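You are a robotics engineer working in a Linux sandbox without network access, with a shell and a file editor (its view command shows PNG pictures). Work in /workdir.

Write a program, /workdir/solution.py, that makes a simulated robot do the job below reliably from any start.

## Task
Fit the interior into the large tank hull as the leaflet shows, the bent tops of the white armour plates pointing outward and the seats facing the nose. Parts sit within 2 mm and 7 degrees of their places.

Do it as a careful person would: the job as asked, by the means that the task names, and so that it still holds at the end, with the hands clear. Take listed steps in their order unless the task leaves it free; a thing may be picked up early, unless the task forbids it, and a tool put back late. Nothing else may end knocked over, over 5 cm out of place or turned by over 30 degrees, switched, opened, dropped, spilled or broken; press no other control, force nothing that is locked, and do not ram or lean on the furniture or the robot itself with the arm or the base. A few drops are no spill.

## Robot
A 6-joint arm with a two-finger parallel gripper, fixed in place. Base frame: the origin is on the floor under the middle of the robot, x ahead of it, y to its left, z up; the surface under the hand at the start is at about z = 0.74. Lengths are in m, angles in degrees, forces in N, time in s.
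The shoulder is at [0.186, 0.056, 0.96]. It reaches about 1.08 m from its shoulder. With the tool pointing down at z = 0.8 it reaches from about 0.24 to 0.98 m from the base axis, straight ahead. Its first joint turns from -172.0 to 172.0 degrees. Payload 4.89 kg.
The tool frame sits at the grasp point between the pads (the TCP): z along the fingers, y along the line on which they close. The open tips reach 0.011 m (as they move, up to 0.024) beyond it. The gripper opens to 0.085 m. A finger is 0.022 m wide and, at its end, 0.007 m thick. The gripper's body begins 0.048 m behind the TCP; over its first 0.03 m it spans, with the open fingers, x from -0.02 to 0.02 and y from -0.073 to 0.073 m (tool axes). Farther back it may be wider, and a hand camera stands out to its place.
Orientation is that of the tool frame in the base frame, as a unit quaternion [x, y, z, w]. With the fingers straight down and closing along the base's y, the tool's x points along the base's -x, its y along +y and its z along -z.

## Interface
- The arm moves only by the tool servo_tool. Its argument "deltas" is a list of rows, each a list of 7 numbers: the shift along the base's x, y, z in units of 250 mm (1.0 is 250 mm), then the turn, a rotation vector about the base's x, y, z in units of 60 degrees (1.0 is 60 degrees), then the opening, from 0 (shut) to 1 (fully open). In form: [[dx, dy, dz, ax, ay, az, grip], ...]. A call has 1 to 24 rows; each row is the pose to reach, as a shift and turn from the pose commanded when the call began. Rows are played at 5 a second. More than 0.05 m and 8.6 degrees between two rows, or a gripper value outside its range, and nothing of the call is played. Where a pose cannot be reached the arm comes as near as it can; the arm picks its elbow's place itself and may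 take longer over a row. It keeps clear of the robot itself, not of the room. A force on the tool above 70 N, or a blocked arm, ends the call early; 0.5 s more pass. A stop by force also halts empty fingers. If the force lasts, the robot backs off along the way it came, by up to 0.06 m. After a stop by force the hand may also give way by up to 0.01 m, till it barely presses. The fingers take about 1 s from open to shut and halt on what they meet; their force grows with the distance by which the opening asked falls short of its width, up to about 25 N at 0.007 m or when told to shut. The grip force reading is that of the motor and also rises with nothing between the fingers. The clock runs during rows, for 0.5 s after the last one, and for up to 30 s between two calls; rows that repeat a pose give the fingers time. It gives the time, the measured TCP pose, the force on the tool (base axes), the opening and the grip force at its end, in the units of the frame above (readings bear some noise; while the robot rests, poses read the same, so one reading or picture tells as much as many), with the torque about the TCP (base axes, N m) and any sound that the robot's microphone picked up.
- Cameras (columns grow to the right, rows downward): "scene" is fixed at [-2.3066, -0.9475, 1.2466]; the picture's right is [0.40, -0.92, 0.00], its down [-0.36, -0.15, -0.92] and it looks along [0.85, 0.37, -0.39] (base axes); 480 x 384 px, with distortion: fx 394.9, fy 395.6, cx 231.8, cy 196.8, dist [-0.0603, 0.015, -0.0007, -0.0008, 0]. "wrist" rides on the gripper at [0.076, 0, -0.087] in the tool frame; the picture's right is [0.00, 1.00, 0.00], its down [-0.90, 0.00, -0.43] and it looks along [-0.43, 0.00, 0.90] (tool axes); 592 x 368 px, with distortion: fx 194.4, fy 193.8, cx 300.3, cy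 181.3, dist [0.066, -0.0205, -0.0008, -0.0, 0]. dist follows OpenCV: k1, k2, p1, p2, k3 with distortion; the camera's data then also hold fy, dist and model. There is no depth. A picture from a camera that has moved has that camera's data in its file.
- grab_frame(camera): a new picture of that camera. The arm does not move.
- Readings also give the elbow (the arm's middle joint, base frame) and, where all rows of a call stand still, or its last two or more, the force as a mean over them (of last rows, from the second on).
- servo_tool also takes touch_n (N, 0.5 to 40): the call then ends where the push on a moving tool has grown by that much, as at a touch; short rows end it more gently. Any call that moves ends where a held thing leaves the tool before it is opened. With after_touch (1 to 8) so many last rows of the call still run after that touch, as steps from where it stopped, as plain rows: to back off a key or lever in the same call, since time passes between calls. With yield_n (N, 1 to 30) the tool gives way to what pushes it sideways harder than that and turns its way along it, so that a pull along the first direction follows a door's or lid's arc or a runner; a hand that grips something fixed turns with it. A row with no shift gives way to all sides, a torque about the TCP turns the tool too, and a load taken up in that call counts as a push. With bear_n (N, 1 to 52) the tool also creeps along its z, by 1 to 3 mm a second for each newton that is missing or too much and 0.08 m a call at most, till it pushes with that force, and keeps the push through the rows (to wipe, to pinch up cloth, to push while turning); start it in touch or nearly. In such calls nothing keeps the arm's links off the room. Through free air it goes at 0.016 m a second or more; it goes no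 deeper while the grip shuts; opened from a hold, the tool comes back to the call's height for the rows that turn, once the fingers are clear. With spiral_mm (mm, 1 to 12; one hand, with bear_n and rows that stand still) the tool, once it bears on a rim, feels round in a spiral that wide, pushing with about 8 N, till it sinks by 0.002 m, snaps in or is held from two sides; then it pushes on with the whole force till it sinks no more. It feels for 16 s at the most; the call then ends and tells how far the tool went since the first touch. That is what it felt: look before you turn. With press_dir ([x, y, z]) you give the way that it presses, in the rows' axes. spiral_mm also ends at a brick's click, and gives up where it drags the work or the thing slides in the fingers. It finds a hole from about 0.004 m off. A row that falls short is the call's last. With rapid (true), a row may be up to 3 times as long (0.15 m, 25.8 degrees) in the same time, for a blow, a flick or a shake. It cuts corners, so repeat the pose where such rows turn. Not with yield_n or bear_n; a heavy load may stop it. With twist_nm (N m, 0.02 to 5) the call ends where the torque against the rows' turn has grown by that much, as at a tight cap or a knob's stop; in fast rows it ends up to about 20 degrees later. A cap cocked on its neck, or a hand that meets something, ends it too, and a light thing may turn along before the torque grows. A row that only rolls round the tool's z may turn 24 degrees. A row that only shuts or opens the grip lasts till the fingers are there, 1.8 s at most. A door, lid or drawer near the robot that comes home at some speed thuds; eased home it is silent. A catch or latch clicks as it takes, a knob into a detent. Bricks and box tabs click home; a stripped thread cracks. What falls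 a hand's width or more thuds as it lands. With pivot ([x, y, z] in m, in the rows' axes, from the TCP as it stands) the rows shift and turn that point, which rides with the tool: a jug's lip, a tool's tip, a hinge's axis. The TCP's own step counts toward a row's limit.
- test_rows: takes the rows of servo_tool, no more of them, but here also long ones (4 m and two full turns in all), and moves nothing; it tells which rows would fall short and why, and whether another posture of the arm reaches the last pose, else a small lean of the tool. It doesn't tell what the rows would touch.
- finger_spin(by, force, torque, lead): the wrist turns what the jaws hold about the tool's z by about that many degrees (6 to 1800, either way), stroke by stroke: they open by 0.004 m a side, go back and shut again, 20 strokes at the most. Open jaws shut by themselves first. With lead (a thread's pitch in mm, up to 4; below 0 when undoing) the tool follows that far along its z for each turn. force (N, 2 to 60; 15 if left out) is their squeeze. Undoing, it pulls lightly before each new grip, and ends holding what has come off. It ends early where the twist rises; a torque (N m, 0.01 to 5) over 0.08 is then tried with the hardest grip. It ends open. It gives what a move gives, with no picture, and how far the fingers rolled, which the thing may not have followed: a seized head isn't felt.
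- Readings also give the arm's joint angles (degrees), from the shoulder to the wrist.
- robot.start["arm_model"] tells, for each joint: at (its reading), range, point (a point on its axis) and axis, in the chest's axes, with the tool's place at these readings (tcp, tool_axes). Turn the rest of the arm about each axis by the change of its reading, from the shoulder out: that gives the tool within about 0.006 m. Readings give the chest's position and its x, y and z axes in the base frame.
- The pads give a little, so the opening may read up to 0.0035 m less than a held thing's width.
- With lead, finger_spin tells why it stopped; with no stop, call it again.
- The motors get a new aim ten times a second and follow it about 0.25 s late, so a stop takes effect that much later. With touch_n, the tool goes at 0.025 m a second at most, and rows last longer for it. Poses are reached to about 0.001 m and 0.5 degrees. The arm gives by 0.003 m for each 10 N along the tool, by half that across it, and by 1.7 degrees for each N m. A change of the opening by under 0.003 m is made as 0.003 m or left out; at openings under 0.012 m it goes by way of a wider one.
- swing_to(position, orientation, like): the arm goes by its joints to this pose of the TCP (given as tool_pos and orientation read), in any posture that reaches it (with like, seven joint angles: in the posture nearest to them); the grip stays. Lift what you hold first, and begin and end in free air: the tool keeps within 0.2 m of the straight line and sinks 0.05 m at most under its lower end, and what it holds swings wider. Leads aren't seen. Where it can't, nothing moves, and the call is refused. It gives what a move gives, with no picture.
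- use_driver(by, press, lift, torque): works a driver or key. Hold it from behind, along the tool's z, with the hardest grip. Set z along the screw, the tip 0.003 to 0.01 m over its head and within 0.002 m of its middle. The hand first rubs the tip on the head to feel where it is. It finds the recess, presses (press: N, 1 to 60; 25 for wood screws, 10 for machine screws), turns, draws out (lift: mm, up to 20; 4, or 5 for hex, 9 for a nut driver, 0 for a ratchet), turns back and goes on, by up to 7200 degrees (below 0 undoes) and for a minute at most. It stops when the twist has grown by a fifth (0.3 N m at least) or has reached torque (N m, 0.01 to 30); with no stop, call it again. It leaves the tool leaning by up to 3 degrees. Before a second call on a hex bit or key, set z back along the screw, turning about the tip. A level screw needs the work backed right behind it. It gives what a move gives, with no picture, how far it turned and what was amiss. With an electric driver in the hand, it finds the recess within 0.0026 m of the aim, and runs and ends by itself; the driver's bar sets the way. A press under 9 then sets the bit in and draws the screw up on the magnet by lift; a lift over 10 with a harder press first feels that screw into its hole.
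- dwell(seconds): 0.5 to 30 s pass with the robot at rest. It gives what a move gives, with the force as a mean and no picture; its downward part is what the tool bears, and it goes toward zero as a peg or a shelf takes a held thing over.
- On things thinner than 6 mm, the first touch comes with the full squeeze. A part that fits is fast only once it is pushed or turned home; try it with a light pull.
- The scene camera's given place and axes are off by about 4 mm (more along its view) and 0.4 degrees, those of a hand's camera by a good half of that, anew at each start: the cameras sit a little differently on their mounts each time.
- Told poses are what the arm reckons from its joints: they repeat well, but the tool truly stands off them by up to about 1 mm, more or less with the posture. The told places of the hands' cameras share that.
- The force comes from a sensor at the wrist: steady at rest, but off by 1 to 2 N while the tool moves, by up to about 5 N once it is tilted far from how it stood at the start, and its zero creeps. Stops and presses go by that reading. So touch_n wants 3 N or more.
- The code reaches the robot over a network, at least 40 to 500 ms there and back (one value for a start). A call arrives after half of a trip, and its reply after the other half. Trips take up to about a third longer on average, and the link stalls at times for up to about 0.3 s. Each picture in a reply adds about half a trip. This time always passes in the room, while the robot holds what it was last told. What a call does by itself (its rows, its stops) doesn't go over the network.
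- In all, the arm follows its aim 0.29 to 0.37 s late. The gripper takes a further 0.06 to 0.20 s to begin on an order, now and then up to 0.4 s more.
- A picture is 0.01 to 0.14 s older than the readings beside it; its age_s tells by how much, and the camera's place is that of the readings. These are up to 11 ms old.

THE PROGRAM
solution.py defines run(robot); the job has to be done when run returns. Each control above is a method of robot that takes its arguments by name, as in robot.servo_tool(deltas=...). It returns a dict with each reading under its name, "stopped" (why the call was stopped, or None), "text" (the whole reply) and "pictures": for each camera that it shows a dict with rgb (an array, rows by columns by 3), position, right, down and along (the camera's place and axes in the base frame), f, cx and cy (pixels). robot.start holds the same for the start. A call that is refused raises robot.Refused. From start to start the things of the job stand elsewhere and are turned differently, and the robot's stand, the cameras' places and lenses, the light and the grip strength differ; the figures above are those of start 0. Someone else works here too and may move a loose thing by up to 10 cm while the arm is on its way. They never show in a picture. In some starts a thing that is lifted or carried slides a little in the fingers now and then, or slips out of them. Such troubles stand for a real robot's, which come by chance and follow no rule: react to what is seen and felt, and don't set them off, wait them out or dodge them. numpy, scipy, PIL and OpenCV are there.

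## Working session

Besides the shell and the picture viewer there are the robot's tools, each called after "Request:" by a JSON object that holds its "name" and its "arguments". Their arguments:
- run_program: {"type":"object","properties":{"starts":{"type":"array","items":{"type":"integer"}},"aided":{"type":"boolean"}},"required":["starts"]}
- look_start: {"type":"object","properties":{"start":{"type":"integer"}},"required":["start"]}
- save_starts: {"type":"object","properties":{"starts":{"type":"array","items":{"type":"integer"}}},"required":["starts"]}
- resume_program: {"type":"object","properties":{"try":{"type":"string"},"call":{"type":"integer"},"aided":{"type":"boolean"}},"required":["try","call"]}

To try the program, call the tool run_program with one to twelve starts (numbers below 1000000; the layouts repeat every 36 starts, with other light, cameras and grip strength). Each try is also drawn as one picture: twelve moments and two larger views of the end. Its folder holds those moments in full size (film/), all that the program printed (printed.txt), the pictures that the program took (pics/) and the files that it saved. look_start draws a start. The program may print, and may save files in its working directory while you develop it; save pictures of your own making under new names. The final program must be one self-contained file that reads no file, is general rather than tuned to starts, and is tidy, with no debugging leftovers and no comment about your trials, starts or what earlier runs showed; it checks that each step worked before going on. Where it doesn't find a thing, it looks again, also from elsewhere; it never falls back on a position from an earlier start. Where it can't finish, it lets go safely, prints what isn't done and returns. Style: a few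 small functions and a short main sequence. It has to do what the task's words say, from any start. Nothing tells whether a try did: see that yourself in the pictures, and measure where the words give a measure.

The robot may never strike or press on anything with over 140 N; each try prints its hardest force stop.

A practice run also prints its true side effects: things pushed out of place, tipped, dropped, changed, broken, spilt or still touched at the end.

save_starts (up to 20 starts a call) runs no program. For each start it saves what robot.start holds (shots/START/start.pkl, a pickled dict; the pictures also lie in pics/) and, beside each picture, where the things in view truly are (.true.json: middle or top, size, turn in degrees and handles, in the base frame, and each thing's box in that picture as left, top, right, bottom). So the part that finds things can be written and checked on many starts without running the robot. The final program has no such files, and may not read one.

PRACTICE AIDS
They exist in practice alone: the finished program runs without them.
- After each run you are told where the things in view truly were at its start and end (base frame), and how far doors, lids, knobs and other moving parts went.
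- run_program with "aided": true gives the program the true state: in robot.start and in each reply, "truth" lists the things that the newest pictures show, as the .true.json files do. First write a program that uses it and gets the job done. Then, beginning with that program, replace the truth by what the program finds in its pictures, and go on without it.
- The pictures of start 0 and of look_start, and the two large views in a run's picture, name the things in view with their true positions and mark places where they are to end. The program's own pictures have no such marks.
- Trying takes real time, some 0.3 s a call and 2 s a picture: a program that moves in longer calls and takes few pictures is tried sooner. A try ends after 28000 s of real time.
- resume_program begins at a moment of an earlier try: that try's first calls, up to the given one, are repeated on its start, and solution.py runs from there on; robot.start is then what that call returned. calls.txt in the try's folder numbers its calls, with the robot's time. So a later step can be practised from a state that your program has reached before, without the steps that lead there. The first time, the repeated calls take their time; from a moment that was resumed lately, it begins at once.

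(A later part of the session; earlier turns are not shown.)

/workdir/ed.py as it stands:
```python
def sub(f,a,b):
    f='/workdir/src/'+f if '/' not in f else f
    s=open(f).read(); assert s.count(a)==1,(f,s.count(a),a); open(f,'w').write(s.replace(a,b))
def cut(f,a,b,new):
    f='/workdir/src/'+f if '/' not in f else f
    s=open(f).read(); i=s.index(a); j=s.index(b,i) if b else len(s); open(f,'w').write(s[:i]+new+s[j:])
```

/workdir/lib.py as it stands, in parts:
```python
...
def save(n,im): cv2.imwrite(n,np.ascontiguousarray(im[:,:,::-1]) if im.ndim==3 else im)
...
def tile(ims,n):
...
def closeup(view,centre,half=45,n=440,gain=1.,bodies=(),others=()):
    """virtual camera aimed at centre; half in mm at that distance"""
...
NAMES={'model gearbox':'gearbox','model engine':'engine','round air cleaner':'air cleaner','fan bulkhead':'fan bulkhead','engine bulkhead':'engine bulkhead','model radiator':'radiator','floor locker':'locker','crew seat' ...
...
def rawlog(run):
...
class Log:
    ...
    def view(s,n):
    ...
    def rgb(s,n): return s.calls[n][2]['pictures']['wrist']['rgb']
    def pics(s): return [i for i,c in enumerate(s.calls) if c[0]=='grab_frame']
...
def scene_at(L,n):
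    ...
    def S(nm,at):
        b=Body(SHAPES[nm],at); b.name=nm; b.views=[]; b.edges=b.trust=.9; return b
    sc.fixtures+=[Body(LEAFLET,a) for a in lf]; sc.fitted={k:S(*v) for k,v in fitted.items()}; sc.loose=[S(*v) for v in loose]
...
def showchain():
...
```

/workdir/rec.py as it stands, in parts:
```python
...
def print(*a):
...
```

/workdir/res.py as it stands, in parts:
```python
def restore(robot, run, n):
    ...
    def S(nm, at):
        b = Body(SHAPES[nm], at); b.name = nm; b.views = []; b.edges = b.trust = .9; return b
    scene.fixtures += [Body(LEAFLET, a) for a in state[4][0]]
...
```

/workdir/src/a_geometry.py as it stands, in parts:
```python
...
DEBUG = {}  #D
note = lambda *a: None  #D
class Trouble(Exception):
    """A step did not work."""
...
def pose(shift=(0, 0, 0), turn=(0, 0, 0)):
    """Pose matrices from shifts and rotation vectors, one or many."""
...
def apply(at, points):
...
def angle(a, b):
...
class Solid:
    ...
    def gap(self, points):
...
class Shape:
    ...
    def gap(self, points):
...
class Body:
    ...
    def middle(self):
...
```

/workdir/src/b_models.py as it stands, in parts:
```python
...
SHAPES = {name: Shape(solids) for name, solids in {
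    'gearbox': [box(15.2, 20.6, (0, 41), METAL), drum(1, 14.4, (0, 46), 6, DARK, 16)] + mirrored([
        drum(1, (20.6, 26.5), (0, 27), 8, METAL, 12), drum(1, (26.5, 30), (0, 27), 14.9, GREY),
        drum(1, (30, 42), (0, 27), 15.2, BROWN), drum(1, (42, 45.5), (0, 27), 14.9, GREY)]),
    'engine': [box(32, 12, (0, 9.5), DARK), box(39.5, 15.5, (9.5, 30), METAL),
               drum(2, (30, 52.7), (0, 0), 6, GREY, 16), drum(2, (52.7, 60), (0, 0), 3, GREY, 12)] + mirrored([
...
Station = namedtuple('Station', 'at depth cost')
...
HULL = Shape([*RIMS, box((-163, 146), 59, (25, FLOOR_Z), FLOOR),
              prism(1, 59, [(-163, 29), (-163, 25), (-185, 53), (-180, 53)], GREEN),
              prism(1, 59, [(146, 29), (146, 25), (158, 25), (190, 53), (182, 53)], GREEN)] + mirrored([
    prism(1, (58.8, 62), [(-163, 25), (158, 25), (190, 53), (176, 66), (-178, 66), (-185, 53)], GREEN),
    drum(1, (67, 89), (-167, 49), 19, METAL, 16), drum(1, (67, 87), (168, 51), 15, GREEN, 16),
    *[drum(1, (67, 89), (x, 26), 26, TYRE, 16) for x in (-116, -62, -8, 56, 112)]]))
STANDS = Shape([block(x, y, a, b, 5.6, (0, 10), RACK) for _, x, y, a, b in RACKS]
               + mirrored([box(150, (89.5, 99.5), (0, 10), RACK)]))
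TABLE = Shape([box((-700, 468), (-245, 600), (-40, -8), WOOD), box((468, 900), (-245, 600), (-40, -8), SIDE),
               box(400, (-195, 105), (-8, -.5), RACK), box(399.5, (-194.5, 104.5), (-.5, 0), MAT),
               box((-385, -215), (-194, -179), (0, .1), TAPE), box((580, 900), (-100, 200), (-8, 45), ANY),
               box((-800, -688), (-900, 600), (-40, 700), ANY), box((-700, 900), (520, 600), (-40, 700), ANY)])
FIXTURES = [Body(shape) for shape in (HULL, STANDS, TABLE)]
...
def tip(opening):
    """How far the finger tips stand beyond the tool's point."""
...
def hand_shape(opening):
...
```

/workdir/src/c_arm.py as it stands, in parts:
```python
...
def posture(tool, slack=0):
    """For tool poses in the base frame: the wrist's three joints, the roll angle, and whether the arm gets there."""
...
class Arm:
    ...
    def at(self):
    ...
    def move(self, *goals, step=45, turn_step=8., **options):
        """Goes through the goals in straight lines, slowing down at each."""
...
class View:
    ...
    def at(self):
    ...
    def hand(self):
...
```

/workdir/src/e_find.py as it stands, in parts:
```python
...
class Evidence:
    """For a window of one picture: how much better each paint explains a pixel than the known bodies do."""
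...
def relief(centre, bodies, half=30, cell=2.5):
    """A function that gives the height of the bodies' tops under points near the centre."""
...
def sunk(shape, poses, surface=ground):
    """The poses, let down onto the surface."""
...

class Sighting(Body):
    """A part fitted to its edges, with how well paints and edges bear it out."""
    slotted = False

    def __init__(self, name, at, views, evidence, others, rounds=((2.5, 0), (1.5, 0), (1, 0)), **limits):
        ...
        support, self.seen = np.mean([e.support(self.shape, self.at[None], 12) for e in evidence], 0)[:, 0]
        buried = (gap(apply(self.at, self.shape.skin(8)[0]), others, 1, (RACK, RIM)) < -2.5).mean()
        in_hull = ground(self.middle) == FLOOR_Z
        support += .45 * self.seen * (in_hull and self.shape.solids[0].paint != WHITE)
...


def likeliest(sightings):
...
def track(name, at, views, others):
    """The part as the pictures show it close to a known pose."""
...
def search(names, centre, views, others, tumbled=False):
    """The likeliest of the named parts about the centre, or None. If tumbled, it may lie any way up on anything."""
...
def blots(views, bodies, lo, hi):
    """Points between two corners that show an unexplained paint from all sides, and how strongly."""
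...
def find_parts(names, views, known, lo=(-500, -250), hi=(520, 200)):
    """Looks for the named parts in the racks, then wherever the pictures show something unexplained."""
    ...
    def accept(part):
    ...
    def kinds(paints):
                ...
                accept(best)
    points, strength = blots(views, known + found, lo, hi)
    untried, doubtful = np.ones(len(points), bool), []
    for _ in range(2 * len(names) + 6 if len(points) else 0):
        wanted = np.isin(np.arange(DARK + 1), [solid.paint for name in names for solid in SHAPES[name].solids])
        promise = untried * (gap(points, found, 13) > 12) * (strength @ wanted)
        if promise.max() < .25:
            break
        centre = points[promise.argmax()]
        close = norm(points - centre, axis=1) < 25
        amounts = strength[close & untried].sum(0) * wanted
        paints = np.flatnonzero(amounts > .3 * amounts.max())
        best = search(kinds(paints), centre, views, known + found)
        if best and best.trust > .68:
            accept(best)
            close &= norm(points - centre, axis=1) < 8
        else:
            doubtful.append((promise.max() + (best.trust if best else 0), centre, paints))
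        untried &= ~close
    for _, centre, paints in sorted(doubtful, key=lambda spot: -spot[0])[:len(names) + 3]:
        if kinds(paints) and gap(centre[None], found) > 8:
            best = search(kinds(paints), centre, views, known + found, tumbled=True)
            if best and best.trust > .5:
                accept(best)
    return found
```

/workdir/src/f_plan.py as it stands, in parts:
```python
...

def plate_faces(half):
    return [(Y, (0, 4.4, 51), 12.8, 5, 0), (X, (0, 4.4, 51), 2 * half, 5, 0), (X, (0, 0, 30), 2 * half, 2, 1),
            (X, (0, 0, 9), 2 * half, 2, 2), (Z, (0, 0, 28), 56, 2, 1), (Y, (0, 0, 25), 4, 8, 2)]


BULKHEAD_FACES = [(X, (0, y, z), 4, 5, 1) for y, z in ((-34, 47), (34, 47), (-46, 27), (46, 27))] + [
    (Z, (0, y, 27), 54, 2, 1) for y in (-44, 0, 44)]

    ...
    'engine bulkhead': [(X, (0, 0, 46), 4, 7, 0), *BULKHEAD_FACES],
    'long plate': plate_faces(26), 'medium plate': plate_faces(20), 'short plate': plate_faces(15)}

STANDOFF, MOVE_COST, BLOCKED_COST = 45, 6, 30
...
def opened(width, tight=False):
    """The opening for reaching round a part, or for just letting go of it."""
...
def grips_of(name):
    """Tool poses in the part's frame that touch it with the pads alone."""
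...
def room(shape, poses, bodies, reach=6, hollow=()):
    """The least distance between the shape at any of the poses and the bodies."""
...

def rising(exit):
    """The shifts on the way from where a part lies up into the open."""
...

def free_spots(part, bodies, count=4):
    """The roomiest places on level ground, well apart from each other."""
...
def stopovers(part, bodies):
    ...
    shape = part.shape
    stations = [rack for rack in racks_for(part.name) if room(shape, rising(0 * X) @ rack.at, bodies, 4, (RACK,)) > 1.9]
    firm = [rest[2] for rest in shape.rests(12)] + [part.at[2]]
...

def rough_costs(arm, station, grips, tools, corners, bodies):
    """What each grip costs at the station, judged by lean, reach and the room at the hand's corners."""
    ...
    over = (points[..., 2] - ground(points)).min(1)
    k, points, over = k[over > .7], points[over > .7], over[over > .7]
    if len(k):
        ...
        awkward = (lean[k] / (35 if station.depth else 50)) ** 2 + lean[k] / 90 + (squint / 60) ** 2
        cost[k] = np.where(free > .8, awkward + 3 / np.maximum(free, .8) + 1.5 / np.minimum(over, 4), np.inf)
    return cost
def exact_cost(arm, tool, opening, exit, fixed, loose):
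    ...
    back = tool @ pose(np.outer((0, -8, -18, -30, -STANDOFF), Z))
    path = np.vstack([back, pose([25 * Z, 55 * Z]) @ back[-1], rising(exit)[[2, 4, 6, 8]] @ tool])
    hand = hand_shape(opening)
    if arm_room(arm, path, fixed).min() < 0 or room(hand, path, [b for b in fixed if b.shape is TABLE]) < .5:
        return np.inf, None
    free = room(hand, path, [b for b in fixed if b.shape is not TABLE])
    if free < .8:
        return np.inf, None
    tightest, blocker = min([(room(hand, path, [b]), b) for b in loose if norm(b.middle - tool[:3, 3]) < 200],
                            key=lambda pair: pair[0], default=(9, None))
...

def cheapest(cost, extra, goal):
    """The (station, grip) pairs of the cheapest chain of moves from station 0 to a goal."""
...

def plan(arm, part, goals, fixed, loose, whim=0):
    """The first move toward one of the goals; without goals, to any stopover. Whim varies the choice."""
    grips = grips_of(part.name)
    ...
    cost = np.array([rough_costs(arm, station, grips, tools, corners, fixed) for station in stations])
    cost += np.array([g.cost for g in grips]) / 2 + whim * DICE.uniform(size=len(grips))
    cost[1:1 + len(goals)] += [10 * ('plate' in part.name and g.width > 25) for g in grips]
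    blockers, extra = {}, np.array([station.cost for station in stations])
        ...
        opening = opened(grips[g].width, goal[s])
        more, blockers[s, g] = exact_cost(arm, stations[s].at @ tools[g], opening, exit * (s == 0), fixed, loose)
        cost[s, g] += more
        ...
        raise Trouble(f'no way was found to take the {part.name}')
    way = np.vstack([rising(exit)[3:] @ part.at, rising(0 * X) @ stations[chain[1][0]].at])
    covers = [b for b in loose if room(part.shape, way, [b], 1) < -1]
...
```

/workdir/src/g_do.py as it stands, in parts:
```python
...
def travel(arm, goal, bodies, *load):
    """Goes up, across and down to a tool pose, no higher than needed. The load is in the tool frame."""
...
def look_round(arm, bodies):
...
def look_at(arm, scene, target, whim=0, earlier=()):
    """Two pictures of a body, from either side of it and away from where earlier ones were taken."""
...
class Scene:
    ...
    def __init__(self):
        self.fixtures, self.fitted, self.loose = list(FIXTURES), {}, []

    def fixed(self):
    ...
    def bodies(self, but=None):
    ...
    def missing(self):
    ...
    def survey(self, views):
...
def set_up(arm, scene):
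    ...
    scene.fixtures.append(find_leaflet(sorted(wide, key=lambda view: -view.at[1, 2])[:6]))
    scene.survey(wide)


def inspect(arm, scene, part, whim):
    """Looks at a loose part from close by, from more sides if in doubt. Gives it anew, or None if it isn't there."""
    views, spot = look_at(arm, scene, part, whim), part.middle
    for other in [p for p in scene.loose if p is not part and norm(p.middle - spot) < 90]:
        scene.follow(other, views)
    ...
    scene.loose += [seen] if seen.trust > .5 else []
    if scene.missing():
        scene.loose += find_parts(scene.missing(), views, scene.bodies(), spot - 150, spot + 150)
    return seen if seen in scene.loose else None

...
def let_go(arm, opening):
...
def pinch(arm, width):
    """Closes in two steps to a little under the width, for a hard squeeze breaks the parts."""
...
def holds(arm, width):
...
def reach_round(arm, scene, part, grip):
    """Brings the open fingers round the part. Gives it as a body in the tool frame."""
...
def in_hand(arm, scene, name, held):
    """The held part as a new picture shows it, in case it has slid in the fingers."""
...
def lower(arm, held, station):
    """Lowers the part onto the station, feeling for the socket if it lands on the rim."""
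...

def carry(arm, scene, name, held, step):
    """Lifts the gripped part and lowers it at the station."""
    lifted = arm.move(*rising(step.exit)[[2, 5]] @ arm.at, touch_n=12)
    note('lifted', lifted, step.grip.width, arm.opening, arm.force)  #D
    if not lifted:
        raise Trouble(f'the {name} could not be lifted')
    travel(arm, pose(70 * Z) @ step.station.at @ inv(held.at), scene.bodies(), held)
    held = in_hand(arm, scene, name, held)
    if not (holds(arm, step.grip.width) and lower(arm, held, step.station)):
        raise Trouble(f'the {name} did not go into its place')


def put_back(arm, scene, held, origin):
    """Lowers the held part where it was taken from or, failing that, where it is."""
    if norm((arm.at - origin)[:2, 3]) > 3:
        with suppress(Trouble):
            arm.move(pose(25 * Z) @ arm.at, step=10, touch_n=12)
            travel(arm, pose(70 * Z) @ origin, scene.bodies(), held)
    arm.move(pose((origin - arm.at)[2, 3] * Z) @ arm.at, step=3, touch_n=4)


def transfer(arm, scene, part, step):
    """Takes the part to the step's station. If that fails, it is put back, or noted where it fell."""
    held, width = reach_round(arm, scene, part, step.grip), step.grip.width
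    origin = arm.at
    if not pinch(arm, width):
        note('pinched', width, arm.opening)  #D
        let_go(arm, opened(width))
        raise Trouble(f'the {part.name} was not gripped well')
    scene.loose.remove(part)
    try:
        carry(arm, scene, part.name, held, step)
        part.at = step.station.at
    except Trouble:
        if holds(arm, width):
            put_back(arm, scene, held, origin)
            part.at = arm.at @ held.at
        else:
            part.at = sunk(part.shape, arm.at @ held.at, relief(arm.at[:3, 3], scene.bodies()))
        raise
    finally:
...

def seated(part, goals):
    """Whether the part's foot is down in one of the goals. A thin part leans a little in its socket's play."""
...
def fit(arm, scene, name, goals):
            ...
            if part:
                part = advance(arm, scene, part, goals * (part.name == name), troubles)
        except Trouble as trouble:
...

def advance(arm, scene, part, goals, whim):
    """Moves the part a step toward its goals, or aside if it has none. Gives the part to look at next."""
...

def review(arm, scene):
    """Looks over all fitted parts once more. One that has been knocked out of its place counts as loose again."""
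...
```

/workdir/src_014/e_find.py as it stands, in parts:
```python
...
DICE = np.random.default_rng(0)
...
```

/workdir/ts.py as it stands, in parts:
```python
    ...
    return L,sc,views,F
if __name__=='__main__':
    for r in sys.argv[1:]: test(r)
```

View /workdir/v/a.png

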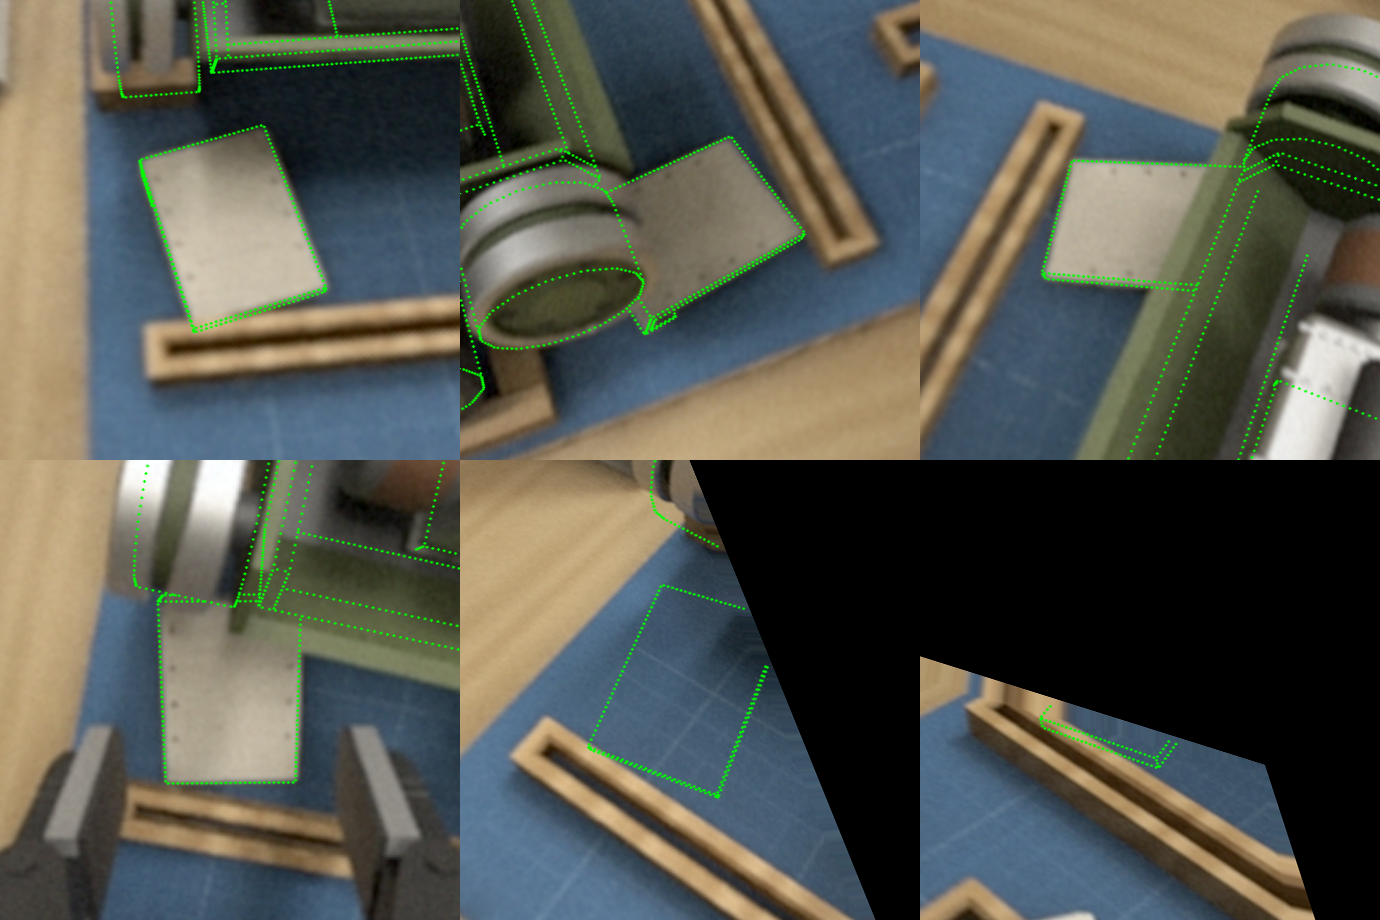

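```bash
cd /workdir; cat > t.py <<'EOF'
from lib import *
L=Log('023_start103'); seen={}
for n in L.pics():
    if n<60 or 500<n<560:
        for t in L.calls[n][2].get('truth',[]):
            if t['name'] not in NAMES and 'centre' in t: seen[(t['name'],tuple(int(x) for x in apply(inv(L.arm.bench),np.array([t['centre']])*1000)[0].round(-1)))]=t.get('size')
for k,v in seen.items(): print(k,v)
v=L.view(529); sc=scene_at(L,529); print(L.arm.at, sorted((round(float(room(hand_shape(38),v.hand.at[None],[b],30)),1),str(getattr(b,'name',i))) for i,b in enumerate(sc.bodies()))[:4])
j=apply(inv(L.arm.bench),posture(L.arm.told)[0]); print(j, gap(j,sc.bodies(),200))
im=cv2.imread('runs/023_start103/film/10_1258s.png')[:,:,::-1]
save('v/a.png',np.vstack([cv2.resize(im,(1280,800)),np.hstack([cv2.resize(L.rgb(n),(640,398)) for n in (526,529)])]))
EOF
python3 t.py
```

```text
('large tank hull', (0, 0, 40)) [0.38, 0.178, 0.07]
('hull project board', (0, -50, 0)) [0.8, 0.3, 0.02]
('hull leaflet', (-50, 270, 130)) [0.42, 0.193, 0.265]
('model barrel', (160, 230, -260)) [0.237, 0.013, 0.013]
('duster', (660, 50, 10)) None
[[  -0.54    0.41   -0.74 -283.67]
 [   0.25    0.91    0.32  -56.14]
 [   0.81   -0.01   -0.59   54.8 ]
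 [   0.      0.      0.      1.  ]] [(10.0, '0'), (22.6, 'gearbox'), (26.0, '1'), (27.1, 'fan bulkhead')]
[[-105.16 -134.32  198.28]
 [-117.42 -227.08  163.  ]
 [  15.42 -244.64  163.  ]] [115.7  138.08 153.  ]
```

View /workdir/v/a.png

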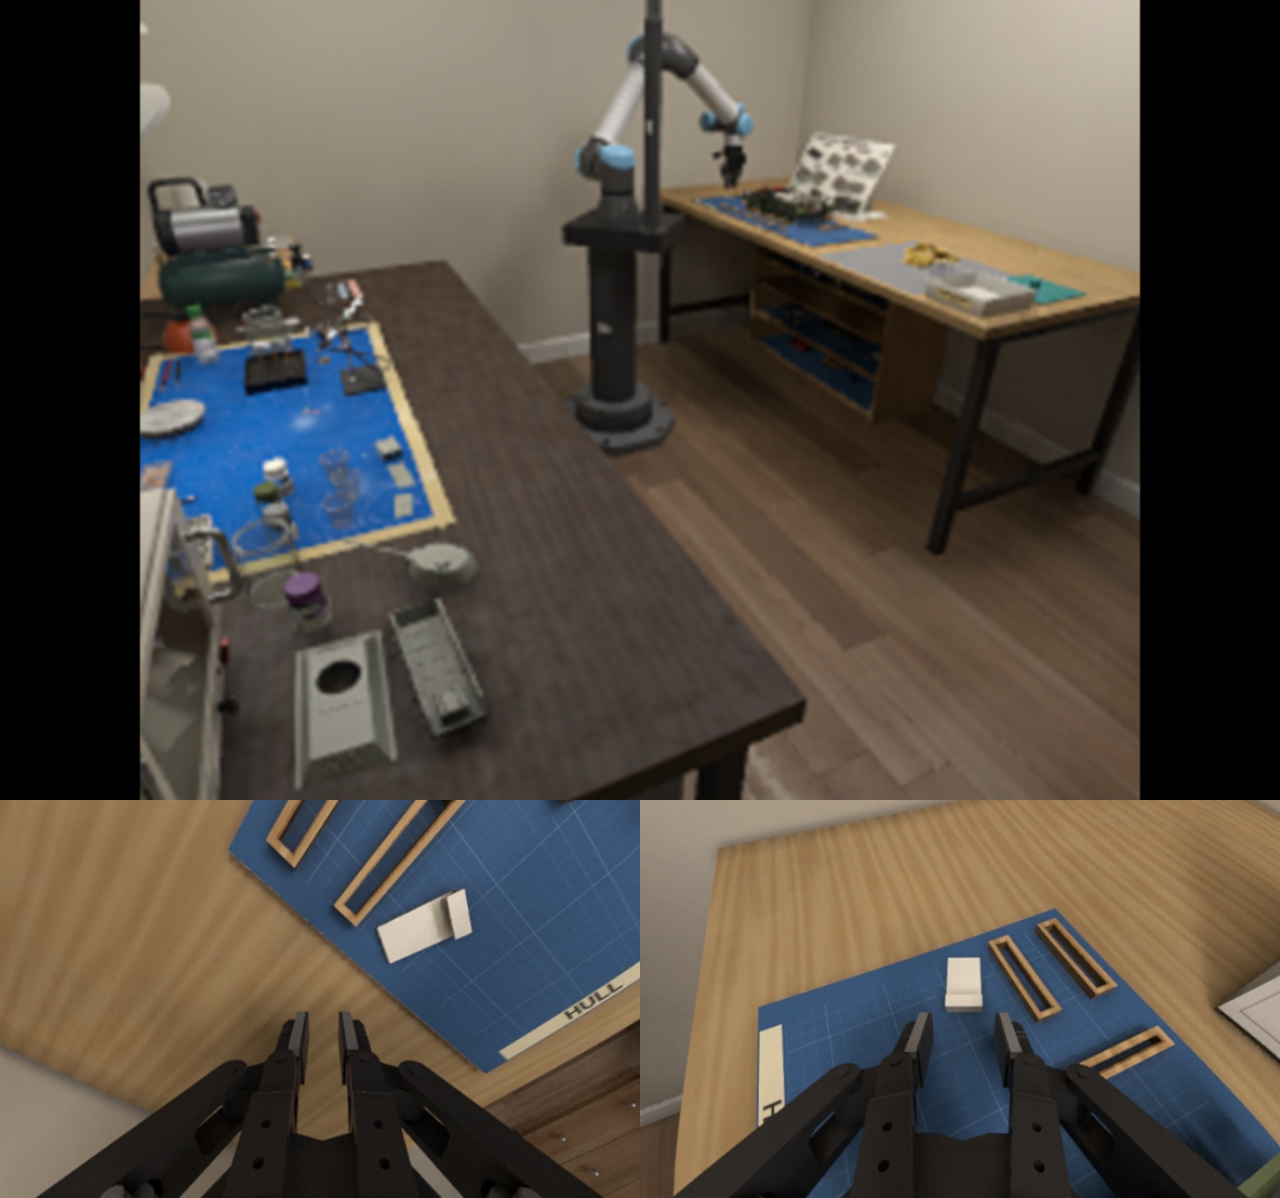

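```bash
cd /workdir; cat > t.py <<'EOF'
from lib import *
for run in sorted(glob.glob('runs/023*')+glob.glob('runs/020*')):
    out=[]; n=-1; b=None
    for l in rawlog(run[5:]):
        if l[0]=='note':
            if l[3]: b=l[3][0]
            continue
        n+=1
        for t in l[2].get('truth',[]) or []:
            if t['name']=='large tank hull':
                s=(np.array(t['centre'])*1000,t['yaw'],t['tilt'])
                if not out or norm(s[0]-out[-1][1][0])>1.5: out.append((n,s))
    if b is not None: print(run[5:],[(n,*apply(inv(b),s[0][None])[0].round(1).tolist()) for n,s in out][:7])
EOF
python3 t.py
```

```text
020_start101 [(4, 0.3, -0.4, 35.6)]
020_start102 [(1, -1.0, -0.3, 35.6)]
020_start103 [(4, -0.3, 0.3, 36.4)]
020_start104 [(4, 0.8, 1.1, 36.1)]
020_start105 [(0, 0.4, 0.6, 35.6), (260, -1.0, -0.8, 35.6), (307, 0.4, 0.6, 35.6)]
020_start106 [(1, 0.6, -0.4, 36.2)]
020_start107 [(4, 0.4, 0.3, 36.1)]
020_start108 [(0, -2.3, -0.8, 35.0)]
020_start109 [(9, -0.6, -0.5, 35.4)]
020_start110 [(1, 0.8, 0.9, 35.9)]
020_start112 [(4, 0.6, 0.2, 35.9)]
023_start101 [(4, 0.3, -0.4, 35.8)]
023_start103 [(4, -0.3, 0.2, 36.3)]
023_start104 [(4, 0.7, 1.0, 36.1)]
023_start106 [(1, 0.6, -0.3, 36.3)]
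023_start108 [(0, 0.2, 0.2, 35.8), (666, -2.6, 0.2, 35.8), (667, -1.2, 0.2, 37.8), (668, 2.3, 2.3, 51.8), (669, -1.9, 0.9, 41.8), (692, -4.0, 1.6, 41.8), (694, 0.2, 3.0, 51.8)]
023_start110 [(1, 0.9, 0.9, 35.7)]
023_start111 [(4, -0.3, -1.0, 35.0)]
023_start112 [(4, 0.5, 0.2, 35.8)]
023_start114 [(1, 0.2, 0.3, 34.7)]
023_start118 [(1, -0.5, -0.4, 35.4)]
023_start123 []
023_start125 [(4, -0.2, -0.4, 35.5)]
```

```bash
cd /workdir; cp -r src src_023; cat > t.py <<'EOF'
from ed import *
cut('f_plan.py','def rising(exit):','def free_spots','''def rising(exit=2 * Z):
    """The shifts on the way from where a part lies into the open: a little up, sideways, and on up."""
    return pose([exit * (k / 3, k / 3, 1) for k in range(4)] + [exit + z * Z for z in (5, 10, 18, 28, 40, 54, 70)])


def way_out(part, bodies):
    """The shift after which the part can rise with the most room."""
    def merit(exit):
        way = rising(exit) @ part.at
        blocked = exit[:2].any() and room(part.shape, way[:4], bodies, 1) < -.7
        return room(part.shape, way[5:], bodies, 4, (RACK, RIM)) - norm(exit) / 25 - 99 * blocked

    exits = [pose(turn=a * Z)[:3, :3] @ (far, 0, up) for far, up, a in product((5, 12, 22, 40), (2, 13), range(0, 360, 45))]
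    return 2 * Z if merit(2 * Z) > 1 else max([2 * Z, *exits], key=merit)


''')
sub('f_plan.py','room(shape, rising(0 * X) @ rack.at','room(shape, rising() @ rack.at')
sub('f_plan.py','rising(exit)[[2, 4, 6, 8]] @ tool','rising(exit)[[0, 3, 5, 7, 9]] @ tool')
sub('f_plan.py','opening, exit * (s == 0), fixed, loose)','opening, 2 * Z if s else exit, fixed, loose)')
sub('f_plan.py','rising(exit)[3:] @ part.at, rising(0 * X) @ stations','rising(exit)[3:] @ part.at, rising() @ stations')
sub('f_plan.py','''def plan(arm, part, goals, fixed, loose, whim=0):
    """The first move toward one of the goals; without goals, to any stopover. Whim varies the choice."""''','''def closeness(tools, other):
    """How nearly the fingers stand as at the other tool pose, from 0 to 1."""
    lean, twist = (angle(tools[:, :3, k], other[:3, k]) for k in (2, 1))
    return np.exp(-norm(tools[:, :3, 3] - other[:3, 3], axis=1) / 8 - (lean + np.minimum(twist, 180 - twist)) / 20)


def plan(arm, part, goals, fixed, loose, mishaps=()):
    """The first move toward one of the goals; without goals, to any stopover.
    It shuns the tool poses at which something went wrong before."""''')
sub('f_plan.py','''/ 2 + whim * DICE.uniform(size=len(grips))
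''','''/ 2
    for mishap in mishaps:
        cost += [3 * closeness(tools, inv(station.at) @ mishap) for station in stations]
''')
cut('f_plan.py','def plate_faces','BULKHEAD_FACES','''def plate_faces(half):
    return [(Y, (0, 4.4, 51), 12.8, 5, 0), (X, (0, 4.4, 51), 2 * half, 5, 0), (Y, (0, 0, 25), 4, 8, 2),
            (X, (0, 0, 30), 2 * half, 2, 1), *[(X, (0, 0, z), 2 * half, 2, 2) for z in (4, 11, 18, 42)],
            (Z, (0, 0, 28), 56, 2, 1), *[(Z, (x, 0, 28), 56, 2, 3) for x in (3 - half, half - 3)]]


''')
# doing
cut('g_do.py','def carry(arm','def seated','''def carry(arm, scene, name, held, step):
    """Takes the lifted part over the station and lowers it there."""
    travel(arm, pose(70 * Z) @ step.station.at @ inv(held.at), scene.bodies(), held)
    held = in_hand(arm, scene, name, held)
    if not (holds(arm, step.grip.width) and lower(arm, held, step.station)):
        raise Trouble(f'the {name} did not go into its place')


def put_back(arm, scene, held, origin, way_back):
    """Lowers the held part where it came up, if there is a way back, or else where it is."""
    if way_back:
        with suppress(Trouble):
            arm.move(pose(25 * Z) @ arm.at, step=10, touch_n=12)
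            travel(arm, pose(70 * Z) @ origin, scene.bodies(), held)
    arm.move(pose((origin - arm.at)[2, 3] * Z) @ arm.at, step=3, touch_n=4)


def transfer(arm, scene, part, step):
    """Takes the part to the step's station. If that fails, it is put back, or noted where it fell."""
    held, width = reach_round(arm, scene, part, step.grip), step.grip.width
    if not pinch(arm, width):
        note('pinched', width, arm.opening)  #D
        let_go(arm, opened(width))
        raise Trouble(f'the {part.name} was not gripped well')
    scene.loose.remove(part)
    origin = pose(step.exit * (1, 1, 0)) @ arm.at
    lifted = arm.move(*rising(step.exit)[[0, 3, 6] if step.exit[:2].any() else [0, 6]] @ arm.at, touch_n=12)
    note('lifted', lifted, step.grip.width, arm.opening, arm.force)  #D
    try:
        if not lifted:
            raise Trouble(f'the {part.name} could not be lifted')
        carry(arm, scene, part.name, held, step)
        part.at = step.station.at
    except Trouble:
        if holds(arm, width):
            put_back(arm, scene, held, origin, lifted)
            part.at = arm.at @ held.at
        else:
            part.at = sunk(part.shape, arm.at @ held.at, relief(arm.at[:3, 3], scene.bodies()))
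        raise
    finally:
        scene.loose.append(part)
        let_go(arm, opened(width, tight=True))


''')
sub('g_do.py','goals * (part.name == name), troubles)','goals * (part.name == name))')
cut('g_do.py','def advance','def review','''def advance(arm, scene, part, goals):
    """Moves the part a step toward its goals, or aside if it has none. Gives the part to look at next."""
    step = plan(arm, part, goals, scene.fixed(), [other for other in scene.loose if other is not part], scene.mishaps)
    note('plan', part, DEBUG['chain'], step.exit, step.blocker)  #D
    if step.blocker:
        return step.blocker
    scene.mishaps += [part.at @ step.grip.at, step.station.at @ step.grip.at]
    transfer(arm, scene, part, step)
    del scene.mishaps[-2:]
    return part if goals else None


''')
sub('g_do.py','self.fixtures, self.fitted, self.loose = list(FIXTURES), {}, []','self.fixtures, self.fitted, self.loose, self.mishaps = list(FIXTURES), {}, [], []')
EOF
python3 t.py; cat > tq.py <<'EOF'
from lib import *
def replan(run,n,name,near=None):
    L=Log(run); sc=scene_at(L,n); c=[b for b in sc.loose if b.name==name]
    ref=[x[2][-1][1] for x in L.notes if x[0]<=n and x[1] in('check','again') and x[2]][-1]
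    p=min(c,key=lambda b:norm(b.at-ref)); p.at=ref
    goals=[g for k,(nm,g) in enumerate(STEPS) if nm==name and k not in sc.fitted][0]; t=time.time()
    try:
        s=plan(L.arm,p,goals,sc.fixed(),[b for b in sc.loose if b is not p]); print(run,n,'%.0fs'%(time.time()-t),showchain(),s.exit,s.blocker and s.blocker.name,flush=True)
    except Trouble as e: print(run,n,'%.0fs'%(time.time()-t),e,way_out(p,sc.fixed()),flush=True)
    return L,sc,p
if __name__=='__main__':
    for n in (488,492,496): replan('023_start118',n,'medium plate')
    for n in (582,586): replan('023_start106',n,'short plate')
    for n in (660,): replan('023_start108',n,'medium plate')
    replan('023_start114',432,'medium plate')
    import resource; print(len(grips_of('medium plate')),resource.getrusage(0).ru_maxrss/1e3)
EOF
python3 tq.py
```

```text
023_start118 488 7s no way was found to take the medium plate [-40.   0.   2.]
023_start118 492 5s no way was found to take the medium plate [-40.   0.   2.]
023_start118 496 6s [-138,-133 d0 t80 w40 L34 h133 c9.3] [-319,-170 d0 t79 w40 L33 h135 c4.4] [-319,-170 d0 t79 w40 L57 h-45 c3.6] [-190,-153 d10 t0 w40 L23 h-90 c3.2] [-190,-153 d10 t0 w13 L0 h180 c1.7] [83,-46 d8 t0 w13 L0 h-0 c1.7] n19 [-40.   0.   2.] None
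023_start106 582 7s no way was found to take the short plate [-12.   0.   2.]
023_start106 586 6s [-235,-72 d0 t90 w30 L0 h-171 c4.0] [-368,-150 d0 t90 w30 L0 h180 c4.1] [-368,-150 d0 t90 w30 L56 h180 c3.7] [-190,-153 d10 t0 w30 L34 h-90 c4.3] [-190,-153 d10 t0 w13 L11 h-0 c1.7] [126,-46 d8 t0 w13 L11 h-0 c1.8] n11 [-12.   0.   2.] None
023_start108 660 6s [-232,53 d0 t79 w40 L11 h13 c3.6] [-450,-71 d0 t79 w40 L11 h-90 c3.0] [-450,-71 d0 t79 w40 L57 h90 c3.6] [-190,-153 d10 t0 w40 L23 h-90 c3.2] [-190,-153 d10 t0 w13 L0 h180 c1.7] [83,-46 d8 t0 w13 L0 h-0 c1.7] n12 [-22.   0.  13.] None
023_start114 432 5s [7,-232 d0 t80 w40 L46 h-111 c3.0] [40,-153 d10 t0 w40 L34 h90 c4.2] [40,-153 d10 t0 w13 L0 h180 c1.7] [83,46 d8 t0 w13 L0 h180 c1.7] n4 [0. 0. 2.] None
15852 356.176
```

```bash
cd /workdir; cat > t.py <<'EOF'
from tq import *
def why(run,n,name):
    L,sc,p=replan(run,n,name); arm=L.arm; fixed=sc.fixed()
    grips=grips_of(name); tools=np.array([g.at for g in grips])
    corners=np.float32([apply(g.at, np.resize(hand_shape(opened(g.width, True)).corners, (96, 3))) for g in grips])
    c=rough_costs(arm,Station(p.at,0,0),grips,tools,corners,fixed); ks=np.flatnonzero(np.isfinite(c)); print(len(ks)); exit=way_out(p,fixed); rows=[]
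    for k in ks[:: max(1,len(ks)//150)]:
        g=grips[k]; tool=p.at@g.at; hand=hand_shape(opened(g.width)); back = tool @ pose(np.outer((0, -8, -18, -30, -STANDOFF), Z))
        f=lambda path,sel: round(float(room(hand,path,[b for b in fixed if sel(b)])),1)
        rows.append((f(tool[None],lambda b:b.shape is STANDS),f(tool[None],lambda b:b.shape not in (STANDS,TABLE)),f(back,lambda b:b.shape is not TABLE),f(rising(exit)[[0,3,5,7,9]]@tool,lambda b:b.shape is not TABLE),f(tool[None],lambda b:b.shape is TABLE),g.width,round(angle(tool[:3,2],-Z)),g.at[:3,3]+g.at[:3,2]*tip(g.width)))
    for r in sorted(rows,key=lambda r:-min(r[:3]))[:14:2]: print(r)
why('023_start118',488,'medium plate'); why('023_start106',582,'short plate')
EOF
python3 t.py
```

```text
023_start118 488 7s no way was found to take the medium plate [-40.   0.   2.]
14
(-0.0, 1.4, -0.0, -6.6, 3.7, 40, 9, array([ 0.  ,  1.19, 20.59]))
(-0.2, 1.6, -0.2, -4.8, 5.6, 40, 9, array([ 0.  , -0.78, 20.98]))
(-0.3, 2.0, -0.3, -0.3, 1.4, 40, 25, array([ 0.  ,  0.01, 23.1 ]))
(-1.2, 2.1, -1.2, -0.8, 2.1, 40, 15, array([ 0.,  1., 21.]))
(-1.6, 2.8, -1.6, -1.1, 1.9, 40, 15, array([ 0.,  1., 20.]))
(-2.4, 4.5, -2.4, -1.8, 1.5, 40, 25, array([ 0.  , -0.78, 20.02]))
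(-2.9, -6.7, -6.9, -13.2, 1.2, 40, 34, array([ 0.  , -5.66,  3.93]))
023_start106 582 7s no way was found to take the short plate [-12.   0.   2.]
12
(6.0, 5.7, 5.7, -2.3, 1.9, 30, 47, array([ 0.  ,  7.23, 55.24]))
(6.0, 1.8, 1.8, -4.4, 4.8, 30, 47, array([ 0.  , 10.06, 58.07]))
(6.0, 1.8, 1.7, -6.5, 1.4, 30, 47, array([ 0.  ,  6.52, 61.61]))
(6.0, 1.7, 1.5, -6.1, 3.5, 30, 47, array([ 0.  ,  8.64, 59.49]))
(6.0, 0.7, 0.7, -3.9, 2.7, 30, 36, array([ 0.  ,  6.35, 55.71]))
(6.0, 0.2, 0.2, -4.7, 1.1, 30, 36, array([ 0.  ,  4.68, 56.82]))
```

```bash
cd /workdir; cat > t.py <<'EOF'
from ed import *
sub('f_plan.py','def rough_costs(','''def tightness(free):
    """What it costs to have so little room. Grazing something is the last resort."""
    return np.select([free > .8, free > -1.2], [3 / np.maximum(free, .8), 12 - 5 * free], np.inf)


def rough_costs(''')
sub('f_plan.py','k, points, over = k[over > .7], points[over > .7], over[over > .7]','k, points, over = k[over > -1], points[over > -1], over[over > -1]')
sub('f_plan.py','cost[k] = np.where(free > .8, awkward + 3 / np.maximum(free, .8) + 1.5 / np.minimum(over, 4), np.inf)','cost[k] = awkward + tightness(free) + 1.5 / np.clip(over, .7, 4) + 4 * np.maximum(.7 - over, 0)')
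sub('f_plan.py','[b for b in fixed if b.shape is TABLE]) < .5:','[b for b in fixed if b.shape is TABLE]) < -1:')
cut('f_plan.py','    if free < .8:\n        return np.inf, None\n    tightest','def cheapest','''    if np.isinf(tightness(free)):
        return np.inf, None
    tightest, blocker = min([(room(hand, path, [b]), b) for b in loose if norm(b.middle - tool[:3, 3]) < 200],
                            key=lambda pair: pair[0], default=(9, None))
    if tightest < .8:
        return BLOCKED_COST + tightness(free), blocker
    return max(tightness(min(free, tightest)) - 1, 0), None


''')
EOF
python3 t.py; python3 tq.py
```

```text
023_start118 488 9s [-138,-133 d0 t78 w40 L25 h131 c19.2] [-319,-170 d0 t79 w40 L22 h135 c4.2] [-319,-170 d0 t79 w40 L57 h-45 c3.6] [-190,-153 d10 t0 w40 L23 h-90 c3.2] [-190,-153 d10 t0 w13 L0 h180 c1.7] [83,-46 d8 t0 w13 L0 h-0 c1.7] n57 [-40.   0.   2.] None
023_start118 492 8s [-138,-133 d0 t79 w40 L36 h135 c19.3] [-319,-170 d0 t79 w40 L33 h135 c4.4] [-319,-170 d0 t79 w40 L57 h-45 c3.6] [-190,-153 d10 t0 w40 L23 h-90 c3.2] [-190,-153 d10 t0 w13 L0 h180 c1.7] [83,-46 d8 t0 w13 L0 h-0 c1.7] n41 [-40.   0.   2.] None
023_start118 496 7s [-138,-133 d0 t80 w40 L34 h133 c9.3] [-319,-170 d0 t79 w40 L33 h135 c4.4] [-319,-170 d0 t79 w40 L57 h-45 c3.6] [-190,-153 d10 t0 w40 L23 h-90 c3.2] [-190,-153 d10 t0 w13 L0 h180 c1.7] [83,-46 d8 t0 w13 L0 h-0 c1.7] n22 [-40.   0.   2.] None
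023_start106 582 8s [-235,-72 d0 t88 w30 L2 h9 c7.7] [-368,-150 d0 t90 w30 L0 h-0 c4.1] [-368,-150 d0 t90 w30 L56 h180 c3.7] [-190,-153 d10 t0 w30 L34 h-90 c4.3] [-190,-153 d10 t0 w13 L11 h-0 c1.7] [126,-46 d8 t0 w13 L11 h-0 c1.8] n19 [-12.   0.   2.] None
023_start106 586 7s [-235,-72 d0 t90 w30 L0 h-171 c4.0] [-368,-150 d0 t90 w30 L0 h180 c4.1] [-368,-150 d0 t90 w30 L56 h180 c3.7] [-190,-153 d10 t0 w30 L34 h-90 c4.3] [-190,-153 d10 t0 w13 L11 h-0 c1.7] [126,-46 d8 t0 w13 L11 h-0 c1.8] n11 [-12.   0.   2.] None
023_start108 660 7s [-232,53 d0 t79 w40 L11 h13 c3.6] [-450,-71 d0 t79 w40 L11 h-90 c3.0] [-450,-71 d0 t79 w40 L57 h90 c3.6] [-190,-153 d10 t0 w40 L23 h-90 c3.2] [-190,-153 d10 t0 w13 L0 h180 c1.7] [83,-46 d8 t0 w13 L0 h-0 c1.7] n12 [-22.   0.  13.] None
023_start114 432 5s [7,-232 d0 t80 w40 L46 h-111 c3.0] [40,-153 d10 t0 w40 L34 h90 c4.2] [40,-153 d10 t0 w13 L0 h180 c1.7] [83,46 d8 t0 w13 L0 h180 c1.7] n4 [0. 0. 2.] None
15852 356.64
```

```bash
cd /workdir; cat > t.py <<'EOF'
from ed import *
cut('e_find.py','    points, strength = blots(views, known + found, lo, hi)',None,'''    points, strength = blots(views, known + found, lo, hi)
    untried, doubtful = np.ones(len(points), bool), []
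    for _ in range(2 * len(names) + 6 if len(points) else 0):
        wanted = np.isin(np.arange(DARK + 1), [solid.paint for name in names for solid in SHAPES[name].solids])
        promise = untried * (strength @ wanted)
        if promise.max() < .25:
            break
        centre = points[promise.argmax()]
        close = norm(points - centre, axis=1) < 25
        amounts = strength[close & untried].sum(0) * wanted
        paints = np.flatnonzero(amounts > .3 * amounts.max())
        best = search(kinds(paints), centre, views, known + found)
        trust = best.trust if best else 0
        if trust > .5:
            close = (gap(points, [best], 13) < 12) | (norm(points - centre, axis=1) < 8)
        if trust > .68:
            accept(best)
        else:
            doubtful.append((promise.max() + 5 * (trust > .5), centre, paints, best))
        untried &= ~close
    spare = len(names) + 3
    for _, centre, paints, best in sorted(doubtful, key=lambda spot: -spot[0]):
        if spare and kinds(paints) and gap(centre[None], found) > 8:
            best = likeliest([search(kinds(paints), centre, views, known + found, tumbled=True),
                              best and best.name in kinds(paints) and track(best.name, best.at, best.views, known + found)])
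            spare -= 1
            if best and best.trust > .5:
                accept(best)
    return found
''')
sub('e_find.py','''        buried = (gap(apply(self.at, self.shape.skin(8)[0]), others, 1, (RACK, RIM)) < -2.5).mean()
''','''        buried = overlap(self, others)
''')
sub('e_find.py','''class Sighting(Body):''','''def overlap(part, others):
    """The share of a part's surface that is inside other bodies, plus that of the hull's walls inside the part."""
    skin, hull = part.shape.skin(8)[0], others[0]
    walls, _, paint = HULL.skin(8)
    pierced = gap(apply(hull.at, walls[paint != RIM]), [part], 1) < -2.5
    return ((gap(apply(part.at, skin), others, 1, (RACK, RIM)) < -2.5).sum() + pierced.sum()) / len(skin)


class Sighting(Body):''')
sub('g_do.py','''    scene.survey(wide)
''','''    scene.survey(wide)
    if scene.missing():
        scene.loose += find_parts(scene.missing(), look_round(arm, scene.bodies()), scene.bodies())
        note('found', *scene.loose)  #D
''')
sub('g_do.py','''    views, spot = look_at(arm, scene, part, whim), part.middle
''','''    views, spot, unknown = look_at(arm, scene, part, whim), part.middle, Counter(scene.missing())
''')
sub('g_do.py','''    if scene.missing():
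        scene.loose += find_parts(scene.missing(), views, scene.bodies(), spot - 150, spot + 150)
''','''    lost = Counter(scene.missing()) - unknown
    if lost and not part.rumoured:
        for found in find_parts(lost.elements(), views, scene.bodies(), spot - 150, spot + 150):
            found.rumoured = True
            scene.loose.append(found)
            note('nearby', found)  #D
''')
sub('e_find.py','    slotted = False\n','    slotted = rumoured = False\n')
EOF
python3 t.py; sed -i 's/b.edges=b.trust=.9;/b.edges=b.trust=.9; b.rumoured=False;/' lib.py; sed -i 's/b.edges = b.trust = .9;/b.edges = b.trust = .9; b.rumoured = False;/' res.py
python3 ts.py 023_start108 023_start101 023_start110 > o1.txt & python3 ts.py 023_start114 020_start109 023_start125 > o2.txt; wait; cat o1.txt o2.txt
```

```text
023_start108 17 134s
023_start101 17 34s
023_start110 17 40s
023_start114 17 203s
020_start109 17 75s
023_start125 17 64s
```

```bash
cd /workdir; cat > t.py <<'EOF'
from lib import *
L=Log('023_start108')
for n in map(int,sys.argv[1:]):
    sc=scene_at(L,n); sc.loose=[b for b in sc.loose if b.name!='seat']
    views=[L.view(k) for k in L.pics() if k<=n][-2:]
    if 5+2 not in sc.fitted and 7 not in sc.fitted: pass
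    spot=np.array([-150,-10,40.]); t=time.time()
    F=find_parts(['seat'],views,sc.bodies(),spot-150,spot+150)
    print(n,sorted(sc.fitted),[(f.middle.round(),round(f.paints,2),round(f.edges,2),round(f.trust,2)) for f in F],'%.0fs'%(time.time()-t),flush=True)
EOF
python3 t.py 244 248 261 269 281 > o1.txt & python3 t.py 285 297 301 309 336 > o2.txt; wait; cat o1.txt o2.txt
```

```text
244 [0, 1, 2, 3, 4, 5, 6, 7] [(array([-164.,  -30.,   24.]), np.float32(0.68), np.float64(0.7), np.float64(0.7))] 3s
248 [0, 1, 2, 3, 4, 5, 6, 7] [(array([-160.,   40.,   49.]), np.float32(0.42), np.float64(0.69), np.float64(0.65))] 7s
261 [0, 1, 2, 3, 4, 5, 6, 7] [(array([-166.,   31.,   27.]), np.float32(0.6), np.float64(0.51), np.float64(0.51))] 5s
269 [0, 1, 2, 3, 4, 5, 6, 7] [(array([-199.,   38.,   26.]), np.float32(0.32), np.float64(0.61), np.float64(0.52))] 4s
281 [0, 1, 2, 3, 4, 5, 6, 7] [] 25s
285 [0, 1, 2, 3, 4, 5, 6, 7] [(array([-165.,   34.,   26.]), np.float32(0.58), np.float64(0.57), np.float64(0.57))] 6s
297 [0, 1, 2, 3, 4, 5, 6, 7] [] 17s
301 [0, 1, 2, 3, 4, 5, 6, 7] [] 14s
309 [0, 1, 2, 3, 4, 5, 6, 7] [] 14s
336 [0, 1, 2, 3, 4, 5, 6, 7] [(array([-160.,  -35.,   37.]), np.float32(0.56), np.float64(0.51), np.float64(0.51))] 15s
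```

```bash
cd /workdir; cat > t.py <<'EOF'
from lib import *
L=Log('023_start108'); ims=[]
for n in (244,285):
    sc=scene_at(L,n); sc.loose=[b for b in sc.loose if b.name!='seat']
    views=[L.view(k) for k in L.pics() if k<=n][-2:]
    spot=np.array([-150,-10,40.])
    f=find_parts(['seat'],views,sc.bodies(),spot-150,spot+150)[0]; print(f.at,f.seen,overlap(f,sc.bodies()),len(f.views),f.paints,f.edges)
    for v in views:
        ims.append(closeup(v,f.middle,half=60,n=350,gain=1.3,bodies=[f],others=sc.bodies()))
        e=Evidence(v,sc.bodies(),f.middle,half=60); g=np.dstack([e.gain[BROWN],e.gain[DARK],e.gain[DARK]])
        ims.append(cv2.resize(np.uint8(np.clip(g,0,1)*255),(350,350),interpolation=cv2.INTER_NEAREST))
save('v/a.png',tile(ims,4))
EOF
python3 t.py
```

```text
[[   0.19   -0.04    0.98 -185.43]
 [   0.22    0.98    0.    -29.67]
 [  -0.96    0.22    0.19   20.31]
 [   0.      0.      0.      1.  ]] 685.71906 0.0 1 0.6813201 0.7
[[   0.25    0.94    0.24 -152.91]
 [   0.76   -0.03   -0.65    9.04]
 [  -0.6     0.34   -0.72   89.59]
 [   0.      0.      0.      1.  ]] 865.9459 0.0 1 0.36548656 0.5774647887323944
```

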